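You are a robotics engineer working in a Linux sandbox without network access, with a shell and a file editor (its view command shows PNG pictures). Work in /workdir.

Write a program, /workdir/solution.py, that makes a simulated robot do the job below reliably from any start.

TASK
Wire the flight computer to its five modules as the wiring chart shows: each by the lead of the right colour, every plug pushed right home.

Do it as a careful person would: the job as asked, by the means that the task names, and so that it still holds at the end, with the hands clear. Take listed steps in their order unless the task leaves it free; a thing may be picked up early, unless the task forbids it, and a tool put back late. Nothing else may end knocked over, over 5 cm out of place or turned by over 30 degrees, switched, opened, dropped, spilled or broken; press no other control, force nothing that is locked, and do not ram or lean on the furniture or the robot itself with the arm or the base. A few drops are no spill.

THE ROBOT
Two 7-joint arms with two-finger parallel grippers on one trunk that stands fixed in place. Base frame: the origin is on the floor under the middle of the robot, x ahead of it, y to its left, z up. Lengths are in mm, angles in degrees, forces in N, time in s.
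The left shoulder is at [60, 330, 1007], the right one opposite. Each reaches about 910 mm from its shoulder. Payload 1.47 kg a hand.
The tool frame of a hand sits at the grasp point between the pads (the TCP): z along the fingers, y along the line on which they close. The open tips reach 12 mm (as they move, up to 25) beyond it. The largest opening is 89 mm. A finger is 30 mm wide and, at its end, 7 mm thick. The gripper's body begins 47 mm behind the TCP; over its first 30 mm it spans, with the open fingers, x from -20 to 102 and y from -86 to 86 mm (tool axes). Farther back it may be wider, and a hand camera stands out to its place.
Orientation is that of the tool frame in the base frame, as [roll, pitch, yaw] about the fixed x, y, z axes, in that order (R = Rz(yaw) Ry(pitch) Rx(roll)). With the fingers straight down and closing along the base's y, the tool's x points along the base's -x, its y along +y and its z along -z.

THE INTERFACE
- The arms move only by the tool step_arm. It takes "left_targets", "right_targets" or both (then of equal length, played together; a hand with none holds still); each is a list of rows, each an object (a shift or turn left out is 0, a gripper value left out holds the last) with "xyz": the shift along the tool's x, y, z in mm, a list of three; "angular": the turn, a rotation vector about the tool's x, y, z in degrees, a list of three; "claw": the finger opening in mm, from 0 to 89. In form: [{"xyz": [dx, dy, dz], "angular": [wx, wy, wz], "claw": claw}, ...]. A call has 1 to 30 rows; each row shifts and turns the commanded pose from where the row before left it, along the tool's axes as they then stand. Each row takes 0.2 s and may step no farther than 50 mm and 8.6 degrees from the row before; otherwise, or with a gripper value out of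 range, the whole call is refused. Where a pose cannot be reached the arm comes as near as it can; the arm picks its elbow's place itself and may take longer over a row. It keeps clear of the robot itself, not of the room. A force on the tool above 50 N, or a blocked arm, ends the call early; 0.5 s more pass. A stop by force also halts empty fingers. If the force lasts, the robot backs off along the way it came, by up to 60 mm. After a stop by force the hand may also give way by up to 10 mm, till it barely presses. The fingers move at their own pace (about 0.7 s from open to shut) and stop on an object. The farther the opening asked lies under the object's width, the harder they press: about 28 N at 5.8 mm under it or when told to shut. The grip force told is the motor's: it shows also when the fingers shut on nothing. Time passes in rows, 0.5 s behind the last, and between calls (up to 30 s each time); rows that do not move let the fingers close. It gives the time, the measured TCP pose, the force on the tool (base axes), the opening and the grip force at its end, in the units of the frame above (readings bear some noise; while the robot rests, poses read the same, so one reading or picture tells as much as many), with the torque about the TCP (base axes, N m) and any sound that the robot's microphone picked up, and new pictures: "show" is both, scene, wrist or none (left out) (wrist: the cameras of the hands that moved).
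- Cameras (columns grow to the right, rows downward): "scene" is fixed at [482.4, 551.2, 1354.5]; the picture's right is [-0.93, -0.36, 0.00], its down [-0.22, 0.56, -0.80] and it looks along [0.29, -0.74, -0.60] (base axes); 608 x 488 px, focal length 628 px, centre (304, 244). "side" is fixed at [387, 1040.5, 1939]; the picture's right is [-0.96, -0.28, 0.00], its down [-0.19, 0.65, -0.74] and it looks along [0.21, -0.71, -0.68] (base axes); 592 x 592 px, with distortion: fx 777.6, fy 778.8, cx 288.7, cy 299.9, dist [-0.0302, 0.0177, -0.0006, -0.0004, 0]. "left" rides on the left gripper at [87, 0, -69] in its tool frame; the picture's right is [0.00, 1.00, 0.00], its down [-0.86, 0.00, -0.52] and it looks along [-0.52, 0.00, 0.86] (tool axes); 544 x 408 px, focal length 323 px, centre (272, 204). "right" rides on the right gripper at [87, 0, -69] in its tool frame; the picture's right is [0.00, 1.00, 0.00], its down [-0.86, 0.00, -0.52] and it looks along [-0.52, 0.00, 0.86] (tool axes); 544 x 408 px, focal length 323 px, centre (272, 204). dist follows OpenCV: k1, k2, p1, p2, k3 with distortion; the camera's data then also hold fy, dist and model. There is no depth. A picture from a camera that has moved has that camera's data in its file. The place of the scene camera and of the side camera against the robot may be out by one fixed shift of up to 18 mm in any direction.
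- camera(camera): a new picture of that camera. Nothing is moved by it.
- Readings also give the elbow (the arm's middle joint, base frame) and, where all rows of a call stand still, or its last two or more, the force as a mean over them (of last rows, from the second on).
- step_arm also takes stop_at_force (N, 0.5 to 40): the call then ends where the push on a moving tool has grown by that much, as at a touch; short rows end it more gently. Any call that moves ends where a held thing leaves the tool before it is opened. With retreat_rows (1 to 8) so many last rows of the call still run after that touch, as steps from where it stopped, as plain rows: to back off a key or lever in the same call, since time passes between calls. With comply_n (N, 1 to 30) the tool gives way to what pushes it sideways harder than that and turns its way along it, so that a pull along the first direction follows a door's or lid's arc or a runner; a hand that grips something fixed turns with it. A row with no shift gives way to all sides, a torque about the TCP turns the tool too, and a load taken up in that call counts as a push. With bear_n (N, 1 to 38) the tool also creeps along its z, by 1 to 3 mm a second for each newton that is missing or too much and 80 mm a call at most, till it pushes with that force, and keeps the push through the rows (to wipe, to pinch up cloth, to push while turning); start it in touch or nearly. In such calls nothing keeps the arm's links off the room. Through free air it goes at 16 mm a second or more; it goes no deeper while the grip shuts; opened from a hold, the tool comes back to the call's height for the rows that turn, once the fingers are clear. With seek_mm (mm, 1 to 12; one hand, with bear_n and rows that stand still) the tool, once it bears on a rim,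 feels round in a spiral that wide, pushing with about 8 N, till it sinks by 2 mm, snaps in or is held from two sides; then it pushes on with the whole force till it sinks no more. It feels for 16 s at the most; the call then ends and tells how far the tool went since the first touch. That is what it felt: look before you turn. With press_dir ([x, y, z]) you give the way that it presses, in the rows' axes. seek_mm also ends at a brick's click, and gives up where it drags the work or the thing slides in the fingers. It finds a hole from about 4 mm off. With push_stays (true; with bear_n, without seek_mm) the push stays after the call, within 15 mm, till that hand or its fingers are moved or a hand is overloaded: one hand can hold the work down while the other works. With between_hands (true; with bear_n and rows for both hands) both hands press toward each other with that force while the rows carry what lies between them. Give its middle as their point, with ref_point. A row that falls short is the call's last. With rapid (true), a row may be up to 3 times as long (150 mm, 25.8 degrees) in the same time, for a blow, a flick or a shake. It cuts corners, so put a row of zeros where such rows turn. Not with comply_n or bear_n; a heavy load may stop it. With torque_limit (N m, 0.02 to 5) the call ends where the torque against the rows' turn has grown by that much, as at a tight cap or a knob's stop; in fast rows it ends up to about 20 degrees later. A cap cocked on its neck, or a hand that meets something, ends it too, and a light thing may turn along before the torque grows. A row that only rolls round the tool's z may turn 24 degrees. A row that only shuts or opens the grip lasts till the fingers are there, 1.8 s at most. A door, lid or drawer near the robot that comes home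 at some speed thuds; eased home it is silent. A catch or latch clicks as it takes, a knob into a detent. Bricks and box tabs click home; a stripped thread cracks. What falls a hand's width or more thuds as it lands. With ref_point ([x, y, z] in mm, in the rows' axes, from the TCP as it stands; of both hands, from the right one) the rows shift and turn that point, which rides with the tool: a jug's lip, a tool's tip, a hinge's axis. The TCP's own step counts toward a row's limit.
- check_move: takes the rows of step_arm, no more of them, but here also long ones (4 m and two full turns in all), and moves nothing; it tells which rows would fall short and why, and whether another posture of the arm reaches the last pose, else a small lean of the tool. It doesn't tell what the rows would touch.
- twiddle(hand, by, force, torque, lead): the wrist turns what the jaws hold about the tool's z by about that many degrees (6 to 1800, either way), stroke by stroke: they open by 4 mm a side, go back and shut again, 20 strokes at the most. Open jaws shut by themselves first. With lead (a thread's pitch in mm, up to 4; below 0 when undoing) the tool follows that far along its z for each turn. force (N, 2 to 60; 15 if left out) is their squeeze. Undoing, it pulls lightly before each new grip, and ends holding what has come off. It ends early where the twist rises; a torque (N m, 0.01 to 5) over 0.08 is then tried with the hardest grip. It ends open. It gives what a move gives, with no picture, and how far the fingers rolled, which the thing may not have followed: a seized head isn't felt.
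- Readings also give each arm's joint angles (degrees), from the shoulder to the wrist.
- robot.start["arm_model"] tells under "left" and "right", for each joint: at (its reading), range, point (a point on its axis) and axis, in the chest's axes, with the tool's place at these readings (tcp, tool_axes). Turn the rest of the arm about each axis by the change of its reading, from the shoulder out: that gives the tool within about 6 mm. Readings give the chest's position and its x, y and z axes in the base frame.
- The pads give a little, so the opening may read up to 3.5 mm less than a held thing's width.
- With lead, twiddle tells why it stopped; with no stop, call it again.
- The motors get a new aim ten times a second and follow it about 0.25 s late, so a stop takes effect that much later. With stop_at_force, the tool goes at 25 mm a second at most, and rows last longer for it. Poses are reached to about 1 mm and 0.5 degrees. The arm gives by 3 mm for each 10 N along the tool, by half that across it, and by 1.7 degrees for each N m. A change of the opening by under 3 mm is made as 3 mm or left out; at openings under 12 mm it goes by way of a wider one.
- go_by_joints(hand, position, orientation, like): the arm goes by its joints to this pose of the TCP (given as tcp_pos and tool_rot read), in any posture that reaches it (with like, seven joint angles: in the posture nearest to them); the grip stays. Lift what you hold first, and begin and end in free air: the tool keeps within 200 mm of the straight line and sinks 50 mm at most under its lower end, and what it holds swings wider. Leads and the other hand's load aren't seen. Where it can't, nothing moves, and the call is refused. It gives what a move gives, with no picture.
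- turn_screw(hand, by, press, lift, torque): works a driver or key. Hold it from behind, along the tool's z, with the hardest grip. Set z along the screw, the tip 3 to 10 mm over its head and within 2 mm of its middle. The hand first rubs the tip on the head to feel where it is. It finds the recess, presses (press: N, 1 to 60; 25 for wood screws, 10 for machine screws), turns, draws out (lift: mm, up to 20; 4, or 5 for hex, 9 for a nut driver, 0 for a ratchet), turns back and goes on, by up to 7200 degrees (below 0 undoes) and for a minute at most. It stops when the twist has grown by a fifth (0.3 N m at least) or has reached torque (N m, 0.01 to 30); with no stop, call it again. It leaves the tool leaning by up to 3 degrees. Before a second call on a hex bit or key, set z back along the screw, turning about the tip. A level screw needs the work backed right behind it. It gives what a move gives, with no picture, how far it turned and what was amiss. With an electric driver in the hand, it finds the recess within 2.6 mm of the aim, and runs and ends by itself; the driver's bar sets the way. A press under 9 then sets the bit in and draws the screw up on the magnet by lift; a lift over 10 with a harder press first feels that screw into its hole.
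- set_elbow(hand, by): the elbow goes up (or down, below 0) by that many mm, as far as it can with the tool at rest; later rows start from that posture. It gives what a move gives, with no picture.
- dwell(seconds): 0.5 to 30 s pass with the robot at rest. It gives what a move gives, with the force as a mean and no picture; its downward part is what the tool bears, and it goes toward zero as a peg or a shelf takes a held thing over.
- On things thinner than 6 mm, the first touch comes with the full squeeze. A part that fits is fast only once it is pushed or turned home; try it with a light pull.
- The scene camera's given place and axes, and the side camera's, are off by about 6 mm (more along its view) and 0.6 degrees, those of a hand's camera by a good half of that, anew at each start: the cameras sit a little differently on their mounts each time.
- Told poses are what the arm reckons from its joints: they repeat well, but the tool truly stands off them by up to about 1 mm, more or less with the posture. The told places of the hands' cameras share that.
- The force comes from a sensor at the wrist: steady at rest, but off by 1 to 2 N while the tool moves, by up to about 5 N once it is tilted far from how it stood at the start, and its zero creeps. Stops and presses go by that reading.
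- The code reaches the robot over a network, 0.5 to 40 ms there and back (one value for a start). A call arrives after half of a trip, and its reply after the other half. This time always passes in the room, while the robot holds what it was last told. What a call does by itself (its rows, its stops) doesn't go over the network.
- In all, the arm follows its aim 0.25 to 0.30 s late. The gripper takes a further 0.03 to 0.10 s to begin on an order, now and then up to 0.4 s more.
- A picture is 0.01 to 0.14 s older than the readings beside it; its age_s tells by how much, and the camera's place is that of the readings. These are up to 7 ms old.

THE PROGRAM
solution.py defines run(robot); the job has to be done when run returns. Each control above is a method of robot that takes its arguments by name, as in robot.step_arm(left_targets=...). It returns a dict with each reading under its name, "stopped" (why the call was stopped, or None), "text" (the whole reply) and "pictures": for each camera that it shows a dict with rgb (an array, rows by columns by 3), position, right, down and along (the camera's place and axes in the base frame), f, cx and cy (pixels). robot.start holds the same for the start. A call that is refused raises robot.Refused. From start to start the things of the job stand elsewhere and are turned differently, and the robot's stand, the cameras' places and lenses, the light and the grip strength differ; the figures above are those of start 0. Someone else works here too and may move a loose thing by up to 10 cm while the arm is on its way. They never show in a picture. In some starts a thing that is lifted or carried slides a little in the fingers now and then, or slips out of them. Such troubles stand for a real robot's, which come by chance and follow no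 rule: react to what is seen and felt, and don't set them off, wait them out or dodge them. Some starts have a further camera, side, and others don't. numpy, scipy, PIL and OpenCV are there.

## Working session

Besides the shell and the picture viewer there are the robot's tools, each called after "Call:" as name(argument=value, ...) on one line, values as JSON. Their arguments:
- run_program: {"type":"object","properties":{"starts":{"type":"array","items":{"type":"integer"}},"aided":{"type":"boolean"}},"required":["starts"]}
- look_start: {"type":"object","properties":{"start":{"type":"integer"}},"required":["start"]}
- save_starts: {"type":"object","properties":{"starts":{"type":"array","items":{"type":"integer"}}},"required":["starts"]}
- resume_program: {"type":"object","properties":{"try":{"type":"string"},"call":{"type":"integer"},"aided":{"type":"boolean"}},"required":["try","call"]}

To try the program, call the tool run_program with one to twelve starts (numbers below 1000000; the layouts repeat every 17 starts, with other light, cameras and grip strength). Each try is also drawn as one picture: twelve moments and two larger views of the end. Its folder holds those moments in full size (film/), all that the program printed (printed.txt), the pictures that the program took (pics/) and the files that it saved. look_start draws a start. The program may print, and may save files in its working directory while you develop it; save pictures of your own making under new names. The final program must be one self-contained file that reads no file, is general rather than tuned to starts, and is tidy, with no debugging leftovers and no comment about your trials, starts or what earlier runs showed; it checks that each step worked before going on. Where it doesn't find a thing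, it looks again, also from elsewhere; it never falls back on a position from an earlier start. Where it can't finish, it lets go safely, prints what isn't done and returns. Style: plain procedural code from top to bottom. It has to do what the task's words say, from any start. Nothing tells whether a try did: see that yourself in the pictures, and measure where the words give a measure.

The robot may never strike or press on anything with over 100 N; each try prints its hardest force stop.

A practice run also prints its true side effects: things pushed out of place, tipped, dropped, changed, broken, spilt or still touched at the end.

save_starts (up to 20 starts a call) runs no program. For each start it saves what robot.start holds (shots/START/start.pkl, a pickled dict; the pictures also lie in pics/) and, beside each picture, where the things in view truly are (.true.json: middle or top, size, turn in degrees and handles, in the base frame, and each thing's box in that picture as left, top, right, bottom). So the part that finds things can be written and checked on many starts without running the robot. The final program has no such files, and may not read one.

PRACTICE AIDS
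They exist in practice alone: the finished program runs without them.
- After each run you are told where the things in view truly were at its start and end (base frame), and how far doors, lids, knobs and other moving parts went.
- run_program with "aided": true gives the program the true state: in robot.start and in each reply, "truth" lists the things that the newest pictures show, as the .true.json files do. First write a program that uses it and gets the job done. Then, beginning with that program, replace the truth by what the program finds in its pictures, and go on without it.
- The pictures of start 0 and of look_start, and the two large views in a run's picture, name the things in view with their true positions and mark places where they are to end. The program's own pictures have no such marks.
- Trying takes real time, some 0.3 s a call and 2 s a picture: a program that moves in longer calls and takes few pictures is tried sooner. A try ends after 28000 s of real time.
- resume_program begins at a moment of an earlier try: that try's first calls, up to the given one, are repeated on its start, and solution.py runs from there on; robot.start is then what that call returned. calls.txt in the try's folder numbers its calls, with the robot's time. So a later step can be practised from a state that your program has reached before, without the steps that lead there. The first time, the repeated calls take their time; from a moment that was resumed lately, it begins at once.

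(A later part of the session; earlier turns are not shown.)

```bash
cd /workdir; cat src/f_hands.py
```

```text
# ---------------------------------------------------------------- gripping

# A grip is three numbers: how far the fingers' middle lies behind the middle of the plug's body,
# how far the hand leans towards the cord, and how far the TCP stays short of the plug's axis.
# A plug is plugged in with the "rear" grip, across its thin side. It is held out to be taken
# that way with the "front" grip, across its wide side. Any other grip only serves to "carry" it.
GRIPS = {"front": (-19.5, 8.0, 14.0), "rear": (15.5, 21.0, 14.0)}
PICKS = [("front", -19.5, 0), ("front", -18.5, -12), ("front", -19.5, 12),
         ("carry", 0, 0), ("carry", -12, 0), ("carry", 12, 0), ("carry", 3, -15), ("carry", -3, 15),
         ("carry", 6, -30), ("carry", -6, 30)]


def grip_pose(plug, grip):
    """The tool pose for a grip that comes in along the x axis of the plug's pose."""
    (middle, axes), (behind, lean, depth) = plug, grip
    R = frame(axes[:, 2], axes @ turn(Y, lean) @ X)
    return middle + behind * axes[:, 2] - depth * R[:, 2], R


def gripped_plug(tool, grip):
    """The pose of the plug that a tool holds with this grip, or with each of several."""
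    behind, lean, depth = np.moveaxis(np.array(grip, float)[..., None], -2, 0)
    axes = tool[1] @ turn(Y, lean[..., 0]) @ frame(Z, X)
    return tool[0] + depth * tool[1][:, 2] - behind * axes[..., 2], axes


def backed_off(tool, distance):
    return tool[0] - distance * tool[1][:, 2], tool[1]


def finger_points(tool, sides, backs, length=15):
    """Points across both fingers, so far from the middle line and so far back from their ends."""
    local = [[(x, side * y, FINGER_END - back) for x in np.linspace(-length, length, 13)
              for y in sides for side in (-1, 1)] for back in backs]
    return tool[0] + np.array(local) @ tool[1].T


def headroom(tool, gap):
    """How far the hand, opened to this gap, stays above the bench and what is fixed on it."""
    rim = HAND_BALLS[:, None, :3] + HAND_BALLS[:, None, 3:] * np.vstack([np.eye(3), -np.eye(3)])
    points = np.vstack([*finger_points(tool, (4, gap / 2 + 7), (0, 15)), *(tool[0] + rim @ tool[1].T)])
    return (points[:, 2] - ground(points)).min()


def rise(robot, hand, height=170):
    """Lift the hand straight up until it is above the cords."""
    if pose(hand)[0][2] < BENCH["top"] + height - 10:
        slide(robot, hand, np.array([*pose(hand)[0][:2], BENCH["top"] + height]))


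def park(robot, hand):
    place = np.array([420, SIDE[hand] * 380, BENCH_HEIGHT + 310])
    if np.linalg.norm(pose(hand)[0] - place) > 20:
        travel(robot, hand, place, UPRIGHT, like=PARKED, stray=80)


def let_go(robot, hand):
    HELD.pop(hand, None)
    set_claw(robot, hand, max(opening(hand), 24 + opening(hand) / 3))
    slide(robot, hand, *backed_off(pose(hand), 70))


def shut_on(robot, hand, use, grip):
    set_claw(robot, hand, 0)
    if opening(hand) < (2 if use == "carry" else 7):
        raise Trouble(f"the {hand} hand missed the lead")
    HELD[hand] = {"use": use, "grip": grip, "hangs": (HANG, np.eye(3)), "felt": False}


def check_holds(lead):
    """Tell from the fingers' opening whether each hand still holds its plug, and holds it squarely."""
    for hand, hold in list(HELD.items()):
        if opening(hand) < 2:
            print(f"The {lead['colour']} lead has slipped out of the {hand} hand.")
            del HELD[hand]
        elif hold["use"] in GRIPS and not -1.2 < opening(hand) - lead["body"][hold["use"] == "front"] < 1.0:
            print(f'   !! askew {hand} {hold["use"]} {opening(hand)}')  #DBG
            hold["use"] = "carry"


def holds(hand):
    return HELD[hand]["use"] if hand in HELD else None


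def confirm_hold(lead, hand):
    use = holds(hand)
    check_holds(lead)
    if holds(hand) != use:
        raise Trouble(f"the plug has shifted in the {hand} hand")


def held_out(hand, place, yaw, slope):
    """The pose of a plug that this hand holds at a place, its cord rising towards the other hand's side."""
    return np.asarray(place, float), turn(Z, -SIDE[hand] * yaw) @ turn(Y, -slope) @ frame(-Z, X)


def best_for_both(hand, options):
    """Of options (cost, this hand's pose, the other hand's pose), the best one's poses and postures."""
    costs, mine, others = zip(*options)
    (q, effort), (other_q, other_effort) = postures(hand, mine, PARKED), postures(OTHER[hand], others, PARKED)
    costs = costs + effort + other_effort + 3 * np.maximum(-arm_gap(hand, q, other_q), 0)
    best = costs.argmin()
    if not np.isfinite(costs[best]):
        raise Trouble("there is no place that both hands reach")
    print(f'   both #{best} cost {costs[best]:.0f} {hand} {mine[best][0]} {q[best].round()} other {others[best][0]} {other_q[best].round()}')  #DBG
    return mine[best], q[best], others[best], other_q[best]


# ---------------------------------------------------------------- picking a lead up

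def ways_to_pick(lead, plugs, cords, views):
    """Grips that suit the lead's plugs, or pieces of its cord: cost, use, grip, pose, and the width to be held."""
    for rank, (middle, axes) in enumerate(sorted(plugs, key=lambda plug: -SIDE[lead["helper"]] * plug[0][1])):
        behind_plug = middle * (1, 1, 0) + plan_grid(np.arange(48.0, 61, 3), np.arange(-9.0, 10), 0) @ frame(axes[:, 2], Z).T
        kinked = 1 - clutter(views, behind_plug + (BENCH["table"] + 2) * Z, (lead["colour"],)).any(1).mean()
        print(f'   kinked {kinked:.1f}')  #DBG
        for (use, behind, lean), swing in itertools.product(PICKS, (0, -8, 8, *range(30, 331, 30))):
            plug = middle, frame(-Z + 0.05 * X, axes[:, 2]) @ turn(Z, swing)
            roll = np.degrees(np.arccos(min(abs(axes[:, 0] @ plug[1][:, 0]), 1)))
            askew = min(roll, 90 - roll) if lead["kind"] == "round" or use == "carry" else roll
            cost = 0.6 * askew + (40 + 20 * rank + abs(behind) if use == "carry" else -45 * kinked)     # let the straight end hang
            yield cost, use, (behind, lean), plug, lead["body"][1]
    for cord, lean in itertools.product(cords, (0, -10, -20)):
        yield 45, "carry", (0, lean), cord, CORD


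def choose_pick(lead, plugs, cords, views):
    """The best way to take the lead: hand, use, grip, the pose of what is gripped, its width, the arm's posture."""
    options = {hand: [] for hand in HANDS}
    for cost, use, (behind, lean), plug, width in ways_to_pick(lead, plugs, cords, views):
        tool = grip_pose(plug, (behind, lean, 14))
        depths = (depth for depth in np.arange(14, 30 if width == CORD else 23.6, 0.5)
                  if headroom(backed_off(tool, depth - 14), width + 14) > 1.2)
        depth = next(depths, None) if tool[1][2, 2] < -0.25 else None
        if depth is not None:
            tool = backed_off(tool, depth - 14)
            fingers = finger_points(tool, width / 2 + np.arange(4, 17, 2), (2, 5, 8, 12, 16, 20), 18)
            blocked = clutter(views + lead["overview"], fingers).mean(1)
            again = sum(np.exp(-(np.linalg.norm(tool[0] - place) / 25) ** 2) for place in lead["tried"])
            cost += (80 * np.tanh(40 * blocked[:3].max()) + 300 * blocked.max() + 15 * (1 + tool[1][2, 2])
                     + 5 * np.clip(depth - 20.5, 0, 4) + 0.4 * abs(lean) + 70 * again)
            for hand in HANDS if use == "carry" else [lead["helper"]]:
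                options[hand].append((cost + 25 * (hand != lead["helper"]), tool, (hand, use, (behind, lean, depth), plug, width)))
    best, best_cost = None, np.inf
    for hand in HANDS:
        cheapest = sorted(options[hand], key=lambda option: option[0])[:100]
        qs, efforts = postures(hand, [tool for _, tool, _ in cheapest], PARKED) if cheapest else ([], [])
        for (cost, tool, choice), q, effort in zip(cheapest, qs, efforts):
            if cost + 0.3 * effort < best_cost and inverse(hand, *backed_off(tool, 60), q, 14)[1][0]:
                best, best_cost = (*choice, q), cost + 0.3 * effort
    if best is None:
        raise Trouble("the lead cannot be reached")
    print(f'   choice {best[0]} {best[1]} {np.array(best[2])} at {best[3][0]} width {best[4]} cost {best_cost:.0f} way {best[3][1][:, 0].round(2).tolist()} q {best[5].round()}')  #DBG
    return best


def look_again(robot, hand, lead, views, plug):
    """One more picture from just before the plug; its pose, if it is still where it was."""
    views = views + [snapshot(robot, hand)] * 2
    scores = [colour_score(view, lead["colour"]) for view in views]
    middle, axes, _ = refine_plug(views, scores, lead, *plug, (1, 3, 15), 0.9)
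    print(f'   relook {middle - plug[0]} tail {axes[:, 2].round(2).tolist()} share {shown_share(views[-1:], scores[-1:], lead, middle, axes):.2f}', truth_error(lead, middle, axes))  #DBG
    if shown_share(views[-1:], scores[-1:], lead, middle, axes) < 0.4:
        raise Trouble("the plug is no longer where it was")
    return middle, frame(plug[1][:, 0], axes[:, 2])


def pick_up(robot, lead, plugs, cords, views):
    """Take the lead off the bench, by a plug if that can be done."""
    hand, use, grip, plug, width, q = choose_pick(lead, plugs, cords, views)
    tool = grip_pose(plug, grip)
    lead["tried"].append(tool[0])
    park(robot, OTHER[hand])
    set_claw(robot, hand, width + 14)
    hover, R = backed_off(tool, 22)
    # Coming in from behind pushes aside the leads that are plugged in and arch over the bench.
    beyond = hover + bool(BENCH["spans"]) * np.interp(hover[0] - BENCH["row_x"], (25, 30, 90, 160), (0, 70, 70, 0)) * X
    travel(robot, hand, *leaning(hand, beyond + 130 * Z, R, q))
    slide(robot, hand, *leaning(hand, beyond, R, q)[:2])
    slide(robot, hand, hover, R, pace=12)
    tool = grip_pose(plug if width == CORD else look_again(robot, hand, lead, views, plug), grip)
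    short = next(d for d in np.arange(-1.5, 200, 0.25) if headroom(backed_off(tool, d), opening(hand)) > 1.2)
    tool = backed_off(tool, short)
    if short > 4 or not (advance(robot, hand, tool) or is_at(hand, tool, 3.5, 3)):
        print(f'   short {short} off {pose(hand)[0] - tool[0]} F {force(hand)}')  #DBG
        raise Trouble("there is no room for the fingers")
    if width == CORD:
        step(robot, hand, [{"xyz": [0, 0, 0.8]}] * 4, stop_at_force=3)
    shut_on(robot, hand, use, (*grip[:2], grip[2] + short))
    print(f'   shut {opening(hand)} F {force(hand)}')  #DBG
    slide(robot, hand, *leaning(hand, pose(hand)[0] + 130 * Z, tool[1], q)[:2])
    in_hand(robot, hand, lead)  #DBG
    lead["tried"].clear()


def lift_lead(robot, hand, tool, q):
    """Draw the lead up off the bench, and take the hand to a pose high above it without setting it swinging."""
    for share in (0.8, 0.6, 0.4, 0.2, 0):
        above = tool[0] + share * np.minimum(pose(hand)[0] - tool[0], (50, np.inf, 0)) * (1, 1, 0.1)
        posture, reached = inverse(hand, above, tool[1], q, 20)
        if reached[0] and posture[0, 3] > 45:
            break
    travel(robot, hand, above, tool[1], like=posture[0])
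    slide(robot, hand, *tool, pace=10)


def free_places(hand, lead):
    """Where this hand may put its end of the lead down so that the cord trails behind it: cost, place and axes."""
    (middle, held), (right_end, left_end) = gripped_plug(pose(hand), HELD[hand]["grip"]), BENCH["row_y"]
    heading = frame(held[:, 2], Z)[:, 0]
    patch = np.concatenate([plan_grid(np.arange(-50, 31, 3), np.arange(-42, 43, 3), z) for z in (3, 10, 30, 55, 80)])
    weights = np.exp(-((patch[..., 0] + 12) / 35) ** 2 - (patch[..., 1] / 28) ** 2 - patch[..., 2] / 70)
    for x, y, yaw in itertools.product((90, 115, 140, 165), range(-400, 300, 20), range(-90, 91, 30)):
        if right_end < y < left_end - 20 and min(SIDE[hand] * y, SIDE[lead["helper"]] * y) > -110:
            place, axes = held_out(hand, (BENCH["row_x"] + x, y, BENCH["table"]), yaw, 0)
            crowd = np.average(clutter(lead["overview"], place + patch @ frame(axes[:, 2], Z).T), weights=weights)
            arches = sum(np.exp(-((y - np.mean(ys)) / 90) ** 2 - (x / 150) ** 4) for ys in BENCH["spans"])
            _, aside, drawn = (middle + 120 * heading - place) @ axes
            trailing = abs(aside) / 3 + abs(drawn - 170) / 5 - 60 * heading @ axes[:, 2]
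            yield 1000 * crowd + 40 * arches + trailing, place, axes


def plan_laying(hand, lead):
    """The pose and the posture in which to let the lead go, and the place where its end comes to lie."""
    helper, options = lead["helper"], []
    on_edge = opening(hand) > 7 and abs(opening(hand) - lead["body"][1]) > 1.2      # then it is rolled over
    grip = (60, *HELD[hand]["grip"][1:]) if opening(hand) < 7 else HELD[hand]["grip"]
    for (cost, place, axes), swing in itertools.product(free_places(hand, lead), (45, -45) if on_edge else (0,)):
        low = outwards(hand, grip_pose((place + 24 * Z, axes @ turn(Z, swing)), grip), 8)
        pick = outwards(helper, grip_pose((place + (20, -20 * SIDE[helper], 6), axes), (-19.5, 0, 20)), 8)
        options.append((cost, low, pick, place))
    costs, lows, picks, places = zip(*options)
    qs, efforts = postures(hand, lows, PARKED)
    costs = costs + 0.3 * (efforts + postures(helper, picks, PARKED)[1])
    best = costs.argmin()
    print(f'   lay {hand} from {pose(hand)[0]} {pose(hand)[1][:, 0]} to {lows[best][0]} {lows[best][1][:, 0]} cost {costs[best]:.0f} finite {np.isfinite(costs).sum()} q {qs[best].round()}')  #DBG
    if not np.isfinite(costs[best]):
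        HELD[hand]["use"] = "lost"
        raise Trouble("there is no place to lay the lead down")
    return lows[best], qs[best], places[best]


def lay_down(robot, hand, lead):
    """Put the held end of the lead on a free place of the bench where the helping hand can pick it up well."""
    low, q, place = plan_laying(hand, lead)
    park(robot, OTHER[hand])
    if pose(hand)[0][2] > BENCH["top"] + 300:       # the end that hangs is to land behind the sockets
        slide(robot, hand, pose(hand)[0] + (70, 0, -130), pace=12)
    travel(robot, hand, *leaning(hand, low[0] + 90 * Z, low[1], q), stray=30)
    advance(robot, hand, low)
    if holds(hand) == "failed":       # the other end may serve better
        lead["tried"].append(place)
    let_go(robot, hand)
    rise(robot, hand)


# ---------------------------------------------------------------- from hand to hand

def ways_in(lead, axes):
    """The directions from which a plug that is turned like these axes can be given the rear grip."""
    return [axes @ turn(Z, angle) @ Y for angle in range(0, 360, 90 if lead["kind"] == "round" else 180)]


def awkwardness(way):
    """How much too steep or too flat a hand must stand to come in this way; the camera would push the cord aside."""
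    return max(-way[2] - 0.12, way[2] - 0.3, 0)


def plan_hang(lead):
    """Where the lead is held up so that its free plug can be taken: both hands' poses and postures."""
    hand, options = lead["helper"], []
    wish, (offset, axes) = lead["sockets"][0]["at"][1] + SIDE[hand] * 170, HELD[hand]["hangs"]
    for y, yaw, height in itertools.product(wish + np.arange(-40, 81, 40), range(-25, 96, 20), (150, 180)):
        hanging, heading = np.array([BENCH["row_x"] + 75, y, BENCH["top"] + height]), turn(Z, -SIDE[hand] * yaw)
        tool = grip_pose(held_out(hand, hanging - heading @ offset, yaw, 55), HELD[hand]["grip"])
        for way in ways_in(lead, heading @ axes):
            if way[0] > 0.4 and SIDE[hand] * way[1] > -0.2:
                cost = (abs(y - wish) / 8 + abs(yaw - 75) / 3 + height / 6 + 30 * (1 - way[0])
                        + 40 * max(way @ heading[:, 0], 0) + 1000 * awkwardness(way))
                options.append((cost, tool, grip_pose((hanging, frame(way, Z)), GRIPS["rear"])))
    return best_for_both(hand, options)


def still_picture(robot, hand, lead):
    """A picture taken once the hanging plug has stopped swinging."""
    view = snapshot(robot, hand)
    for _ in range(25):
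        call(robot, "dwell", seconds=1.0)
        before, view = view, snapshot(robot, hand)
        moved = np.abs(colour_score(view, lead["colour"]) - colour_score(before, lead["colour"])) > 1.3
        print(f'   moved {moved.sum()}')  #DBG
        if moved.sum() < 40:
            break
    return view


def inspect_hanging(robot, lead):
    """Hold the lead up and look at its free plug: the pictures, the plug's pose, the planned grip and its posture."""
    helper, hand = lead["helper"], OTHER[lead["helper"]]
    hold, hold_q, take, q = plan_hang(lead)
    near, axes = gripped_plug(take, GRIPS["rear"])
    if not is_at(helper, hold, 5, 5):
        park(robot, hand)
        lift_lead(robot, helper, hold, hold_q)
    set_claw(robot, hand, 70)
    views, yaw = [], np.degrees(np.arctan2(axes[1, 0], axes[0, 0]))
    for side in (SIDE[hand], -SIDE[hand]):
        travel(robot, hand, *viewpoint(near + axes @ (-155, side * 75, 185), 35, yaw - side * 12), like=q)
        views.append(snapshot(robot, hand) if views else still_picture(robot, hand, lead))
    confirm_hold(lead, helper)
    middle, seen = hanging_plug(views, lead, near, axes @ turn(Z, 90))
    return views, (middle, frame(axes[:, 1], seen[:, 2]) if HELD[helper]["felt"] else seen), take, q


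def note_hang(hand, middle, axes):
    """Keep where and how the free plug hangs from the one that this hand holds."""
    held, held_axes = gripped_plug(pose(hand), HELD[hand]["grip"])
    heading = frame(held_axes[:, 2], Z)
    HELD[hand]["hangs"] = heading.T @ (middle - held), heading.T @ axes


def take_hanging(robot, lead):
    """Lift the lead with the helping hand, and take the plug that hangs from it with the other."""
    helper, hand = lead["helper"], OTHER[lead["helper"]]
    for last in (False, False, True):
        views, (middle, seen), take, q = inspect_hanging(robot, lead)
        near, axes = gripped_plug(take, GRIPS["rear"])
        way = max(ways_in(lead, seen), key=lambda way: way @ axes[:, 0])
        twist = np.degrees(np.arctan2(way @ axes[:, 1], way @ axes[:, 0]))
        print(f'   hangs {middle} off {middle - near} tail {seen[:, 2].round(2).tolist()} twist {twist:.0f} awk {awkwardness(way):.2f}', truth_error(lead, middle, seen))  #DBG
        if last or (abs(twist) < 47 and awkwardness(way) < 0.03 and np.linalg.norm(middle - near) < 70):
            break
        note_hang(helper, middle, seen)
    if abs(twist) > 60:
        raise Trouble("the hanging plug faces away")
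    way = turn(seen[:, 2], -np.clip(twist, -10, 10)) @ way      # the fingers turn the plug the rest of the way
    behind, lean, depth = GRIPS["rear"]
    tilt = -np.degrees(np.arcsin(way[2]))
    grips = [(behind - 4, np.clip(np.clip(lean + tilt, 8, 25) - tilt, 15, 31) + more, depth) for more in (0, 7, 14)]
    poses = [backed_off(grip_pose((middle, frame(way, seen[:, 2])), grip), 50) for grip in grips]
    qs, efforts = postures(hand, poses, q)
    best = (efforts + (0, 40, 80)).argmin()
    grip, q = grips[best], qs[best]
    set_claw(robot, hand, lead["body"][1] + 18)
    travel(robot, hand, *poses[best], like=q)
    middle, seen = look_again(robot, hand, lead, views, (middle, seen))
    if not advance(robot, hand, grip_pose((middle, frame(way, seen[:, 2])), grip)):
        raise Trouble("the hand did not get to the hanging plug")
    shut_on(robot, hand, "rear", grip)
    print(f'   shut {opening(hand)} F {force(hand)} lean {grip[1]:.0f}')  #DBG
    in_hand(robot, hand, lead)  #DBG
    if opening(hand) > lead["body"][0] + 1:     # the fingers tell better than the pictures which way it faces
        cornerwise = abs(opening(hand) - lead["body"][1]) > 1.2
        note_hang(helper, middle, frame(way, seen[:, 2]) @ turn(Z, 45 * cornerwise))
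        HELD[helper]["felt"] = True
        del HELD[hand]
        raise Trouble("the hanging plug was not taken across its thin side")
    travel(robot, hand, pose(hand)[0] + 10 * Z, take[1], like=q, stray=15)


def hang_again(robot, lead):
    """Bring the plug that is held badly back under the helping hand, and let it hang again."""
    helper, hand = lead["helper"], OTHER[lead["helper"]]
    hold, _, take, _ = plan_hang(lead)
    if not is_at(helper, hold, 5, 5):
        slide_hands(robot, {name: (pose(name)[0] + 100 * Z, pose(name)[1]) for name in HANDS})
        slide_hands(robot, {hand: (take[0] + 60 * Z, take[1]), helper: hold}, pace=15)
    let_go(robot, hand)


def taking_grip(lead, giver):
    """The grip with which the other hand takes the held plug so that their fingers pass, and what it is good for."""
    use, theirs = "rear" if giver == lead["helper"] else "front", HELD[giver]["grip"][0]
    behind, lean, depth = GRIPS[use]
    aim = max(behind, theirs + 35) if use == "rear" else min(behind, theirs - 35)
    return use if abs(aim - behind) < 6.5 else "carry", (aim, lean, depth)


def plan_pass(lead, giver, before_row):
    """Where a plug is held out, and where the other hand makes ready to take it: their poses and postures.

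    Behind the row it shows well against the bench. Before the row, a cord that is
    plugged in at its other end bends away from the hand that comes from the side.
    """
    helper, taker, options = lead["helper"], OTHER[giver], []
    grips = {giver: HELD[giver]["grip"], taker: taking_grip(lead, giver)[1]}
    stands = ((-60, 85), (-60, 95), (-35, 95), (-10, 100)) if before_row else ((70, 75), (45, 75), (70, 55), (45, 55))
    for (rank, (x, yaw)), (y, z), slope in itertools.product(enumerate(stands), ((220, 180), (245, 165)), (15, 30)):
        place = (lead["done"] + lead["sockets"])[0]["at"] + (x, SIDE[helper] * y, z)
        middle, axes = held_out(helper, place, yaw + 10 * (lead["snags"] % 3), slope)
        tools = {hand: grip_pose((middle, axes @ turn(Z, SIDE[helper] * 90 * (hand != helper))), grips[hand])
                 for hand in HANDS}
        options.append((2 * slope + 8 * rank + y / 4, tools[giver], backed_off(tools[taker], 45)))
    return best_for_both(giver, options)


def grip_seen(view, lead, hand):
    """The grip that a picture from the side shows this hand to have; a plug can slide or swing between the pads."""
    tool, grip = pose(hand), np.array(HELD[hand]["grip"])
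    score, hidden = colour_score(view, lead["colour"]), np.zeros(view["rgb"].shape[:2], np.uint8)
    for corners in finger_boxes(tool, opening(hand), np.sign((sight_line(view, 0j)[0] - tool[0]) @ tool[1][:, 1])):
        paint(hidden, view, corners, 1)
    score[(hidden > 0) & (score < 0.5)] = 0
    roll = turn(Z, 90 * (opening(hand) < np.mean(lead["body"][:2])))

    def fit(grips, blur=0.9):
        middles, axes = gripped_plug(tool, grips)
        area = outline_score([view], [blurred(view, score, tool[0], blur)], lead, middles, axes @ roll, 2.2 * blur)
        return area - np.abs(grips - grip) @ (1, 0.6, 1)

    tries = grip + list(itertools.product(range(-28, 29, 4), range(-75, 76, 15), range(-16, 17, 4)))
    seen, area = search(fit, tries[fit(tries, 1.6).argmax()], (2, 6, 2), 8, 100)
    print(f'   slid {seen - grip} area {area:.0f}', truth_error(lead, *gripped_plug(tool, seen)))  #DBG
    return np.where(np.abs(seen - grip) > (3.5, 8, 3.5), seen, grip)


def inspect_held(robot, lead, giver):
    """Show the held plug to the other hand's camera, and note how it lies in the fingers."""
    taker, from_above = OTHER[giver], giver != lead["helper"]
    show, show_q, ready, _ = plan_pass(lead, giver, from_above and bool(lead["done"]))
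    if not is_at(giver, show, 5, 3):
        rise(robot, giver)
        travel(robot, giver, *show, like=show_q, stray=30)
    slanting = viewpoint(show[0] + (-165, SIDE[taker] * 70, 150), 35, SIDE[giver] * 15)
    set_claw(robot, taker, lead["body"][1] + 18)
    travel(robot, taker, *(backed_off(ready, 25) if from_above else slanting))
    confirm_hold(lead, giver)
    in_hand(robot, giver, lead, taker)  #DBG
    behind, lean, depth = grip_seen(snapshot(robot, taker), lead, giver)
    clear = np.clip(lean, 10, 45) if from_above else np.clip(lean, -60, 12)     # of the other hand's fingers
    if abs(lean - clear) > 20 or opening(giver) < 5:
        HELD[giver]["use"] = "lost"
        raise Trouble(f"the plug cannot be taken from the {giver} hand")
    HELD[giver]["grip"] = behind, clear, depth


def pass_plug(robot, giver, lead):
    """Let the other hand take the held plug by its free end, from a quarter turn further round."""
    inspect_held(robot, lead, giver)
    taker, (use, grip) = OTHER[giver], taking_grip(lead, giver)
    give, give_q, ready, ready_q = plan_pass(lead, giver, bool(lead["done"]))
    for hand, tool, q in ((taker, ready, ready_q), (giver, give, give_q)):
        if not is_at(hand, tool, 1, 1):
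            travel(robot, hand, *tool, like=q, stray=20)
    confirm_hold(lead, giver)
    call(robot, "camera", camera="scene")  #DBG
    take, free = backed_off(ready, -45), force(taker)
    arrived = advance(robot, taker, take)
    print(f'   arrived {arrived} dF {force(taker) - free} grip {grip[0]:.1f}')  #DBG
    if arrived:
        shut_on(robot, taker, use, grip)
    print(f'   taken {opening(taker)} {opening(giver)} dF {force(taker) - free}')  #DBG
    call(robot, "camera", camera="scene")  #DBG
    if not arrived or (force(taker) - free) @ take[1][:, 0] > 4:
        HELD.pop(taker, None)
        lead["snags"] += 1
        raise Trouble(f"the cord is in the way of the {taker} hand")
    let_go(robot, giver)
    in_hand(robot, taker, lead)  #DBG
    park(robot, giver)
    check_holds(lead)
    if holds(taker) not in GRIPS:
        raise Trouble(f"the {taker} hand does not hold the plug well")


# ---------------------------------------------------------------- plugging

def grip_at(socket, hand, height, grip):
    """The tool pose that holds a plug so high above its seat; the hand cannot be turned quite level there."""
    axes = BENCH["axes"] @ turn(Y, max(18 - grip[1], 0))
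    return grip_pose((socket.get(hand, socket["at"]) + (height - 10) * Z + 23.5 * axes[:, 2], axes), grip)


def push_home(robot, hand, R):
    """Feel the plug into the socket under it and push; whether it was heard to snap in."""
    down, start = (R.T @ -Z).tolist(), pose(hand)[0]
    t0 = NOW['time']  #DBG
    heard = step(robot, hand, [{}] * 3, bear_n=27, seek_mm=4, press_dir=down)["text"]
    print(f"   seek {hand} snap {'snap' in heard} {NOW['time'] - t0:.1f}s went {pose(hand)[0] - start} turned {angle_between(pose(hand)[1], R):.1f} open {opening(hand)} F {force(hand)}", [l[-22:] for l in heard.split('\n') if 'went' in l])  #DBG
    if "snap" not in heard:     # a short tip can be in the socket without that being felt
        step(robot, hand, [{"xyz": (R.T @ ((start - pose(hand)[0]) * (1, 1, 0)) / 4).tolist()}] * 3)
        heard = step(robot, hand, [{}] * 10, bear_n=27, comply_n=4, press_dir=down)["text"]
        print(f"   !! push snap {'snap' in heard} went {pose(hand)[0] - start} F {force(hand)}")  #DBG
    return "snap" in heard


def plug_in(robot, lead, socket):
    """Bring the held plug over the socket and plug it in."""
    hand, helper = OTHER[lead["helper"]], lead["helper"]
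    (start, R), ahead = grip_at(socket, hand, lead["tip"] + 5, HELD[hand]["grip"]), BENCH["axes"][:, 0]
    spanned = any(min(ys) < socket["at"][1] < max(ys) for ys in BENCH["spans"])
    side = -40 * ahead if spanned else 20 * ahead
    waiting = plan_pass(lead, helper, False)[0] if helper in HELD else None
    for height, lift in ((110, 110), (20, 0)):
        slide_hands(robot, {hand: (start + side + height * Z, R)}
                    | ({helper: (waiting[0] + lift * Z, waiting[1])} if waiting else {}))
    slide(robot, hand, start + 10 * Z, R)
    advance(robot, hand, (start, R))
    confirm_hold(lead, hand)
    in_hand(robot, hand, lead)  #DBG
    if not push_home(robot, hand, R):
        HELD[hand]["use"] = "carry"
        slide(robot, hand, np.array([*pose(hand)[0][:2], start[2] + 40]), pace=8)
        raise Trouble("the plug did not snap in")
    lead["done"].append(socket)
    socket["pulled"] = False
    let_go(robot, hand)
    snapshot(robot, hand)  #DBG
    rise(robot, hand)


def put_away(robot, hand):
    """Lower what the hand holds over the bench behind the sockets, and let it go."""
    rise(robot, hand)
    tool = np.array([BENCH["row_x"] + 80, *pose(hand)[0][1:]]), pose(hand)[1]
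    advance(robot, hand, tool)
    advance(robot, hand, (pose(hand)[0] - max(headroom(pose(hand), 30) - 50, 0) * Z, tool[1]))
    let_go(robot, hand)
    rise(robot, hand)
    park(robot, hand)


def grip_seated(robot, lead, socket):
    """Give the plug in this socket the rear grip; from then on it does not count as plugged in."""
    hand = OTHER[lead["helper"]]
    tool = grip_at(socket, hand, 0, GRIPS["rear"])
    park(robot, lead["helper"])
    set_claw(robot, hand, lead["body"][0] + 14)
    travel(robot, hand, backed_off(tool, 70)[0] + 130 * Z, tool[1], like=postures(hand, [tool])[0][0])
    slide(robot, hand, *backed_off(tool, 70))
    if not advance(robot, hand, tool):
        raise Trouble("the hand did not get to the plug in its socket")
    lead["done"] = [other for other in lead["done"] if other is not socket]
    shut_on(robot, hand, "rear", GRIPS["rear"])
    return hand


def unplug(robot, lead):
    """Take hold of the lead again by the plug that is in a socket, and draw that out."""
    hand, accidents = grip_seated(robot, lead, lead["done"][0]), len(POPS)
    slide(robot, hand, pose(hand)[0] + 25 * Z, pace=4)
    del POPS[accidents:]
    rise(robot, hand)


def press_home(robot, lead, socket):
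    """Feel whether a plug is still in its socket, and push it home once more."""
    hand = grip_seated(robot, lead, socket)
    confirm_hold(lead, hand)
    z0 = pose(hand)[0]  #DBG
    step(robot, hand, [{}] * 8, bear_n=27, comply_n=4, press_dir=(pose(hand)[1].T @ -Z).tolist())
    print(f"   !! pressed {lead['colour']} went {pose(hand)[0] - z0} snap {'snap' in NOW['text']}")  #DBG
    lead["done"].append(socket)
    let_go(robot, hand)
    rise(robot, hand)
```

```bash
cd /workdir; cat src/g_job.py; cat src/x_dev.py; cat src/x_faults.py
```

```text
# ---------------------------------------------------------------- the job

def look_from(robot, hand, eye, pitch, yaw=0.0):
    travel(robot, hand, *viewpoint(eye, pitch, yaw))
    return snapshot(robot, hand)


def look_at_row(robot, shift):
    """Two pictures that show the whole row of sockets."""
    for hand in sorted(HANDS, key=lambda hand: abs(pose(hand)[0][1])):
        park(robot, hand)
        set_claw(robot, hand, 89)
    views = []
    for hand in HANDS:
        eye = 770 - abs(shift) / 2, SIDE[hand] * 160 - 100 + shift, BENCH_HEIGHT + 320
        views.append(look_from(robot, hand, eye, -CAMERA_TILT))
    park(robot, "right")
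    return views


def survey_bench(robot, shift):
    """Find the sockets and read the chart; the leads, each with its colour, kind and two sockets."""
    wide = look_at_row(robot, shift)
    for view in wide:
        calibrate([view])
        learn_bench_tone(view)
    rough, close = rough_sockets(wide), []
    for hand, view, ends in zip(HANDS, wide, ((0, 5), (3, 9))):
        first, last = (SIDE[hand] * max(SIDE[hand] * y, -120) for y in (rough[ends[0]][1] - 20, rough[ends[1]][1] + 20))
        for y in np.linspace(first, last, 4) + shift / 3:
            close.append(look_from(robot, hand, (rough[4][0] + 87, y, rough[4][2] + 150), -CAMERA_TILT))
        calibrate([view, *close[-4:]])
        if hand == "left":
            park(robot, hand)
    computer, modules = sort_sockets(measure_sockets(rough, wide, close))
    note_bench(computer, modules)
    BENCH["empty"] = shift, wide
    eye = BENCH["row_x"] + 20, np.mean(BENCH["row_y"]) - 100 + shift, BENCH["table"] + 410
    chart = read_chart(look_from(robot, "right", eye, 42, 10), modules)
    if any(socket["kind"] != modules[module]["kind"] for socket, (_, module) in zip(computer, chart)):
        raise Trouble("the chart joins sockets of different kinds")
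    leads = [dict(KINDS[socket["kind"]], kind=socket["kind"], colour=colour, sockets=[modules[module], socket],
                  helper="left" if modules[module]["at"][1] < socket["at"][1] else "right",
                  done=[], tried=[], searches=0, snags=0)
             for socket, (colour, module) in zip(computer, chart)]
    return sorted(leads, key=lambda lead: abs(lead["sockets"][0]["at"][1] - lead["sockets"][1]["at"][1]))


def look_over_bench(robot, shift):
    """Pictures of the whole bench from above."""
    views = []
    for hand in HANDS:
        park(robot, OTHER[hand])
        set_claw(robot, hand, 89)
        eye = BENCH["row_x"] + 90 - abs(shift), np.mean(BENCH["row_y"]) + SIDE[hand] * 150 + shift, BENCH["table"] + 390
        views.append(look_from(robot, hand, eye, 0))
    return views


def find_lead(robot, lead):
    """The poses of the lead's loose plugs and of pieces of its cord, and the close pictures that show them."""
    count, lead["searches"] = lead["searches"], lead["searches"] + 1
    xs, ys = np.arange(*BENCH["x"], 3), np.arange(*BENCH["y"], 3)
    lead["overview"] = look_over_bench(robot, SHIFTS[count % len(SHIFTS)])
    places = [middle for middle, _ in loose_plugs(lead["overview"], lead, xs, ys)]
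    if not places or count % 4 == 3:        # go by the cord instead
        grid = plan_grid(xs, ys, BENCH["table"] + 2)
        cord = grid[clutter(lead["overview"], grid, (lead["colour"],)) & (ground(grid) < BENCH["table"] + 1)]
        places = sorted(cord, key=lambda place: abs(place[0] - BENCH["row_x"] - 130))[:1] or places
    if not places:
        raise Trouble("the lead is not in sight")
    first = min(places, key=lambda place: abs(place[0] - BENCH["row_x"] - 110)
                + 300 * any(np.linalg.norm(place - tried) < 45 for tried in lead["tried"]))
    near = np.mean([place for place in places if np.linalg.norm(place - first) < 80], 0)
    hand = "left" if near[1] > -60 else "right"
    park(robot, OTHER[hand])
    views = [look_from(robot, hand, (near[0] - 25, near[1] + offset, BENCH["table"] + 275), 0) for offset in (-90, 90)]
    plugs = loose_plugs(views, lead, near[0] + np.arange(-60, 61, 2.5), near[1] + np.arange(-70, 71, 2.5))
    for m, A in plugs: print(f'   seen {m} tail {A[:, 2].round(2).tolist()} thin {A[:, 0].round(2).tolist()}', truth_error(lead, m, A))  #DBG
    return plugs, cord_pieces(views, lead, [middle for middle, _ in plugs] or [near]), views


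def work_on(robot, lead):
    """Take the next step with this lead, going by what is plugged in and what the hands hold."""
    helper, plugger = lead["helper"], OTHER[lead["helper"]]
    state = holds(helper), holds(plugger)
    if "lost" in state:
        put_away(robot, plugger if plugger in HELD else helper)
    elif lead["done"]:
        if state[1] == "rear":
            plug_in(robot, lead, next(socket for socket in lead["sockets"] if socket is not lead["done"][0]))
        elif HELD:
            pass_plug(robot, plugger if state[1] else helper, lead)
        else:
            unplug(robot, lead)
    elif not HELD:
        pick_up(robot, lead, *find_lead(robot, lead))
    elif state == ("front", None):
        take_hanging(robot, lead)
    elif state == ("front", "rear"):
        plug_in(robot, lead, lead["sockets"][0])
    elif state == (None, "rear"):
        pass_plug(robot, plugger, lead)
    elif len(HELD) == 2:
        hang_again(robot, lead)
    else:
        lay_down(robot, helper if helper in HELD else plugger, lead)


def clear_idle_hands(robot):
    for hand in HANDS:
        if hand not in HELD and pose(hand)[0][0] > BENCH["row_x"] - 150:
            let_go(robot, hand)
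            rise(robot, hand)
            park(robot, hand)


def attempt(robot, work, *arguments):
    """What a step gives, or None where it did not work out."""
    try:
        return work(robot, *arguments) or True
    except (Trouble, robot.Refused) as trouble:
        print(f"Trouble: {trouble}")
        return None


def empty_hands(robot):
    for hand in list(HELD):
        if not attempt(robot, put_away, hand) and hand in HELD:
            attempt(robot, let_go, hand)


def wire_lead(robot, lead):
    """Work on a lead until both its plugs are home; where steps keep failing, begin it afresh or leave it."""
    troubles = 0
    for _ in range(30):
        print(f"{NOW['time']:.0f}s call {CALLS[0]} pic {_N[0]} {lead['colour']} done {len(lead['done'])} L {holds('left')} R {holds('right')}")  #DBG
        stage = len(lead["done"]), bool(HELD)
        if not attempt(robot, work_on, lead):
            troubles += 1
            for socket in lead["done"]:
                socket["pulled"] = True
            attempt(robot, clear_idle_hands)
        check_holds(lead)
        troubles *= stage == (len(lead["done"]), bool(HELD))
        if len(lead["done"]) == 2 or troubles > (8 if HELD else 4):
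            break
        for hold in HELD.values() if troubles > 3 + len(lead["done"]) else ():
            hold["use"] = "lost" if troubles > 5 or lead["done"] else "failed"
    empty_hands(robot)
    if len(lead["done"]) == 2:
        BENCH["spans"].append([socket["at"][1] for socket in lead["done"]])


def check_sockets(robot, leads):
    """Look for sockets that are empty again, and press home the plugs whose cords may have been pulled."""
    shift, before = BENCH["empty"]
    pairs = list(zip(before, look_at_row(robot, shift)))
    expected = sum(len(lead["done"]) for lead in leads) - len(POPS)
    POPS.clear()
    for lead in leads:
        lead["done"] = [socket for socket in lead["done"] if not any(looks_empty(socket, *pair) for pair in pairs)]
    for lead, socket in [(lead, socket) for lead in leads[::-1] for socket in lead["done"]]:
        if socket["pulled"] or sum(len(lead["done"]) for lead in leads) > expected:
            socket["pulled"] = False
            if not attempt(robot, press_home, lead, socket):
                HELD.clear()
                attempt(robot, clear_idle_hands)


def run(robot):
    NOW.update(robot.start)
    load_arms(robot.start)
    leads = next(filter(None, (attempt(robot, survey_bench, shift) for shift in SHIFTS)), [])
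    for _ in range(4):
        unfinished = [lead for lead in leads if len(lead["done"]) < 2]
        for lead in unfinished:
            wire_lead(robot, lead)
        if unfinished or POPS:
            attempt(robot, check_sockets, leads)
    for hand in HANDS:
        attempt(robot, park, hand)
    if not leads:
        print("Not done: the sockets or the chart could not be made out, so nothing is wired.")
    for lead in leads:
        print(f"{'Done' if len(lead['done']) == 2 else 'Not done'}: the {lead['colour']} lead, "
              f"with {len(lead['done'])} of its 2 plugs home.")
    report(robot)  #DBG


import pickle, builtins
_N=[0]; _snapshot=snapshot; CALLS=[0]; _call=call; TRUTH=[]
def call(robot,control,**a):
    if NOW['time']>CAP[0]: raise Cap()
    r=_call(robot,control,**a); CALLS[0]+=1
    heard=[l for l in r['text'].split('\n') if l.startswith('heard')]
    if heard and 'snap' not in heard[0]: print('   !!',CALLS[0],heard)
    if r['stopped'] and 'it sank' not in r['stopped']: print('   !! stopped',CALLS[0],control,r['stopped'][:110])
    return r
def snapshot(robot,hand):
    v=_snapshot(robot,hand); d=dict(v); d['S']={k:w for k,w in NOW.items() if k not in('text','arm_model')}; d['mounts']=dict(MOUNTS)
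    d['ctx']=dict(BENCH={k:(list(w) if k=='boxes' else w) for k,w in BENCH.items() if k!='empty'},BENCH_TONE=dict(BENCH_TONE),HELD=dict(HELD)); d['call']=CALLS[0]
    pickle.dump(d,open(f'p{_N[0]:03d}_{hand}.pkl','wb')); _N[0]+=1
    TRUTH[:]=NOW.get('truth',[])
    return v
def truth_error(lead,m,A):
    T=[t for t in TRUTH if t['name']==lead['colour']+' plug']
    if not T: return ''
    t=min(T,key=lambda t:np.linalg.norm(t['centre']-m)); tip={'red':10}.get(lead['colour'],lead['tip'])
    e=m-t['centre']-A[:,2]*(tip+13.5-(tip+38)/2)
    return f"err {e} tilt {t.get('tilt')} yaw {t.get('yaw')} z {t.get('foot_top_z')}"
_SAID=set(); _log=open('log.txt','w')
def print(*a):
    builtins.print(*a,file=_log,flush=True)
    if not str(a[0]).startswith('  ') and 's call' not in str(a[0]) and not str(a[0]).startswith('Done') and str(a[0])[:50] not in _SAID: _SAID.add(str(a[0])[:50]); builtins.print(str(a[0])[:70])
np.set_printoptions(precision=1,suppress=True,linewidth=200)

def report(robot):
    call(robot,'camera',camera='scene')
    print('  END',[(t['name'][0],t['centre'],t.get('tilt')) for t in NOW.get('truth',[]) if 'plug' in t['name']])

def in_hand(robot,hand,lead,eye=None):
    snapshot(robot,eye or hand)
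    m,A=gripped_plug(pose(hand),HELD[hand]['grip'])
    T=[t for t in TRUTH if t['name']==lead['colour']+' plug']
    if not T: return
    t=min(T,key=lambda t:np.linalg.norm(t['centre']-m)); tip={'red':10}.get(lead['colour'],lead['tip'])
    e=t['centre']+A[:,2]*(tip+13.5-(tip+38)/2)-m
    print(f"   in {hand} pic {_N[0]-1} off(way,side,tail) {A.T@e} tilt {t.get('tilt')} wanted {np.degrees(np.arccos(min(abs(A[2,2]),1))):.0f}")

class Cap(Exception): pass
CAP=[1500]; _run=run
def run(robot):
    try: _run(robot)
    except Cap: CAP[0]=1e9; print('CAP'); report(robot)

# dev only: open a hand at chosen moments, to practise the recoveries
FAULTS={}; _work_on=work_on; _slide_hands=slide_hands; _lift_lead=lift_lead; PENDING=[]
def drop(robot,hand):
    print(f'   !! FAULT {hand}'); PENDING.clear()
    set_claw(robot,hand,26); call(robot,'dwell',seconds=0.6); set_claw(robot,hand,0)
    raise Trouble('a move was stopped: fault')
def work_on(robot,lead):
    if not FAULTS:
        r=np.random.default_rng(int(abs(robot.start['left_tcp_pos'][0]*10+robot.start['right_tcp_pos'][1]*1000)))
        FAULTS.update(zip(r.permutation(list(TINTS))[:2].tolist(),r.permutation(['hang','helper','plugger','wait','second'])[:2].tolist()),x=0); print('faults',FAULTS)
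    h,p=lead['helper'],OTHER[lead['helper']]; state=(len(lead['done']),holds(h),holds(p)); f=FAULTS.get(lead['colour']); PENDING.clear()
    when={'hang':((0,'front',None),h),'helper':((0,'front','rear'),h),'plugger':((0,'front','rear'),p),'wait':((1,'front',None),h),'second':((1,None,'rear'),p)}
    if f and when[f][0]==state:
        del FAULTS[lead['colour']]; PENDING[:]=[f,when[f][1]]
        if f=='wait': drop(robot,h)
    return _work_on(robot,lead)
def slide_hands(robot,goals,pace=25,**o):
    _slide_hands(robot,goals,pace,**o)
    if PENDING: drop(robot,PENDING[1])
```

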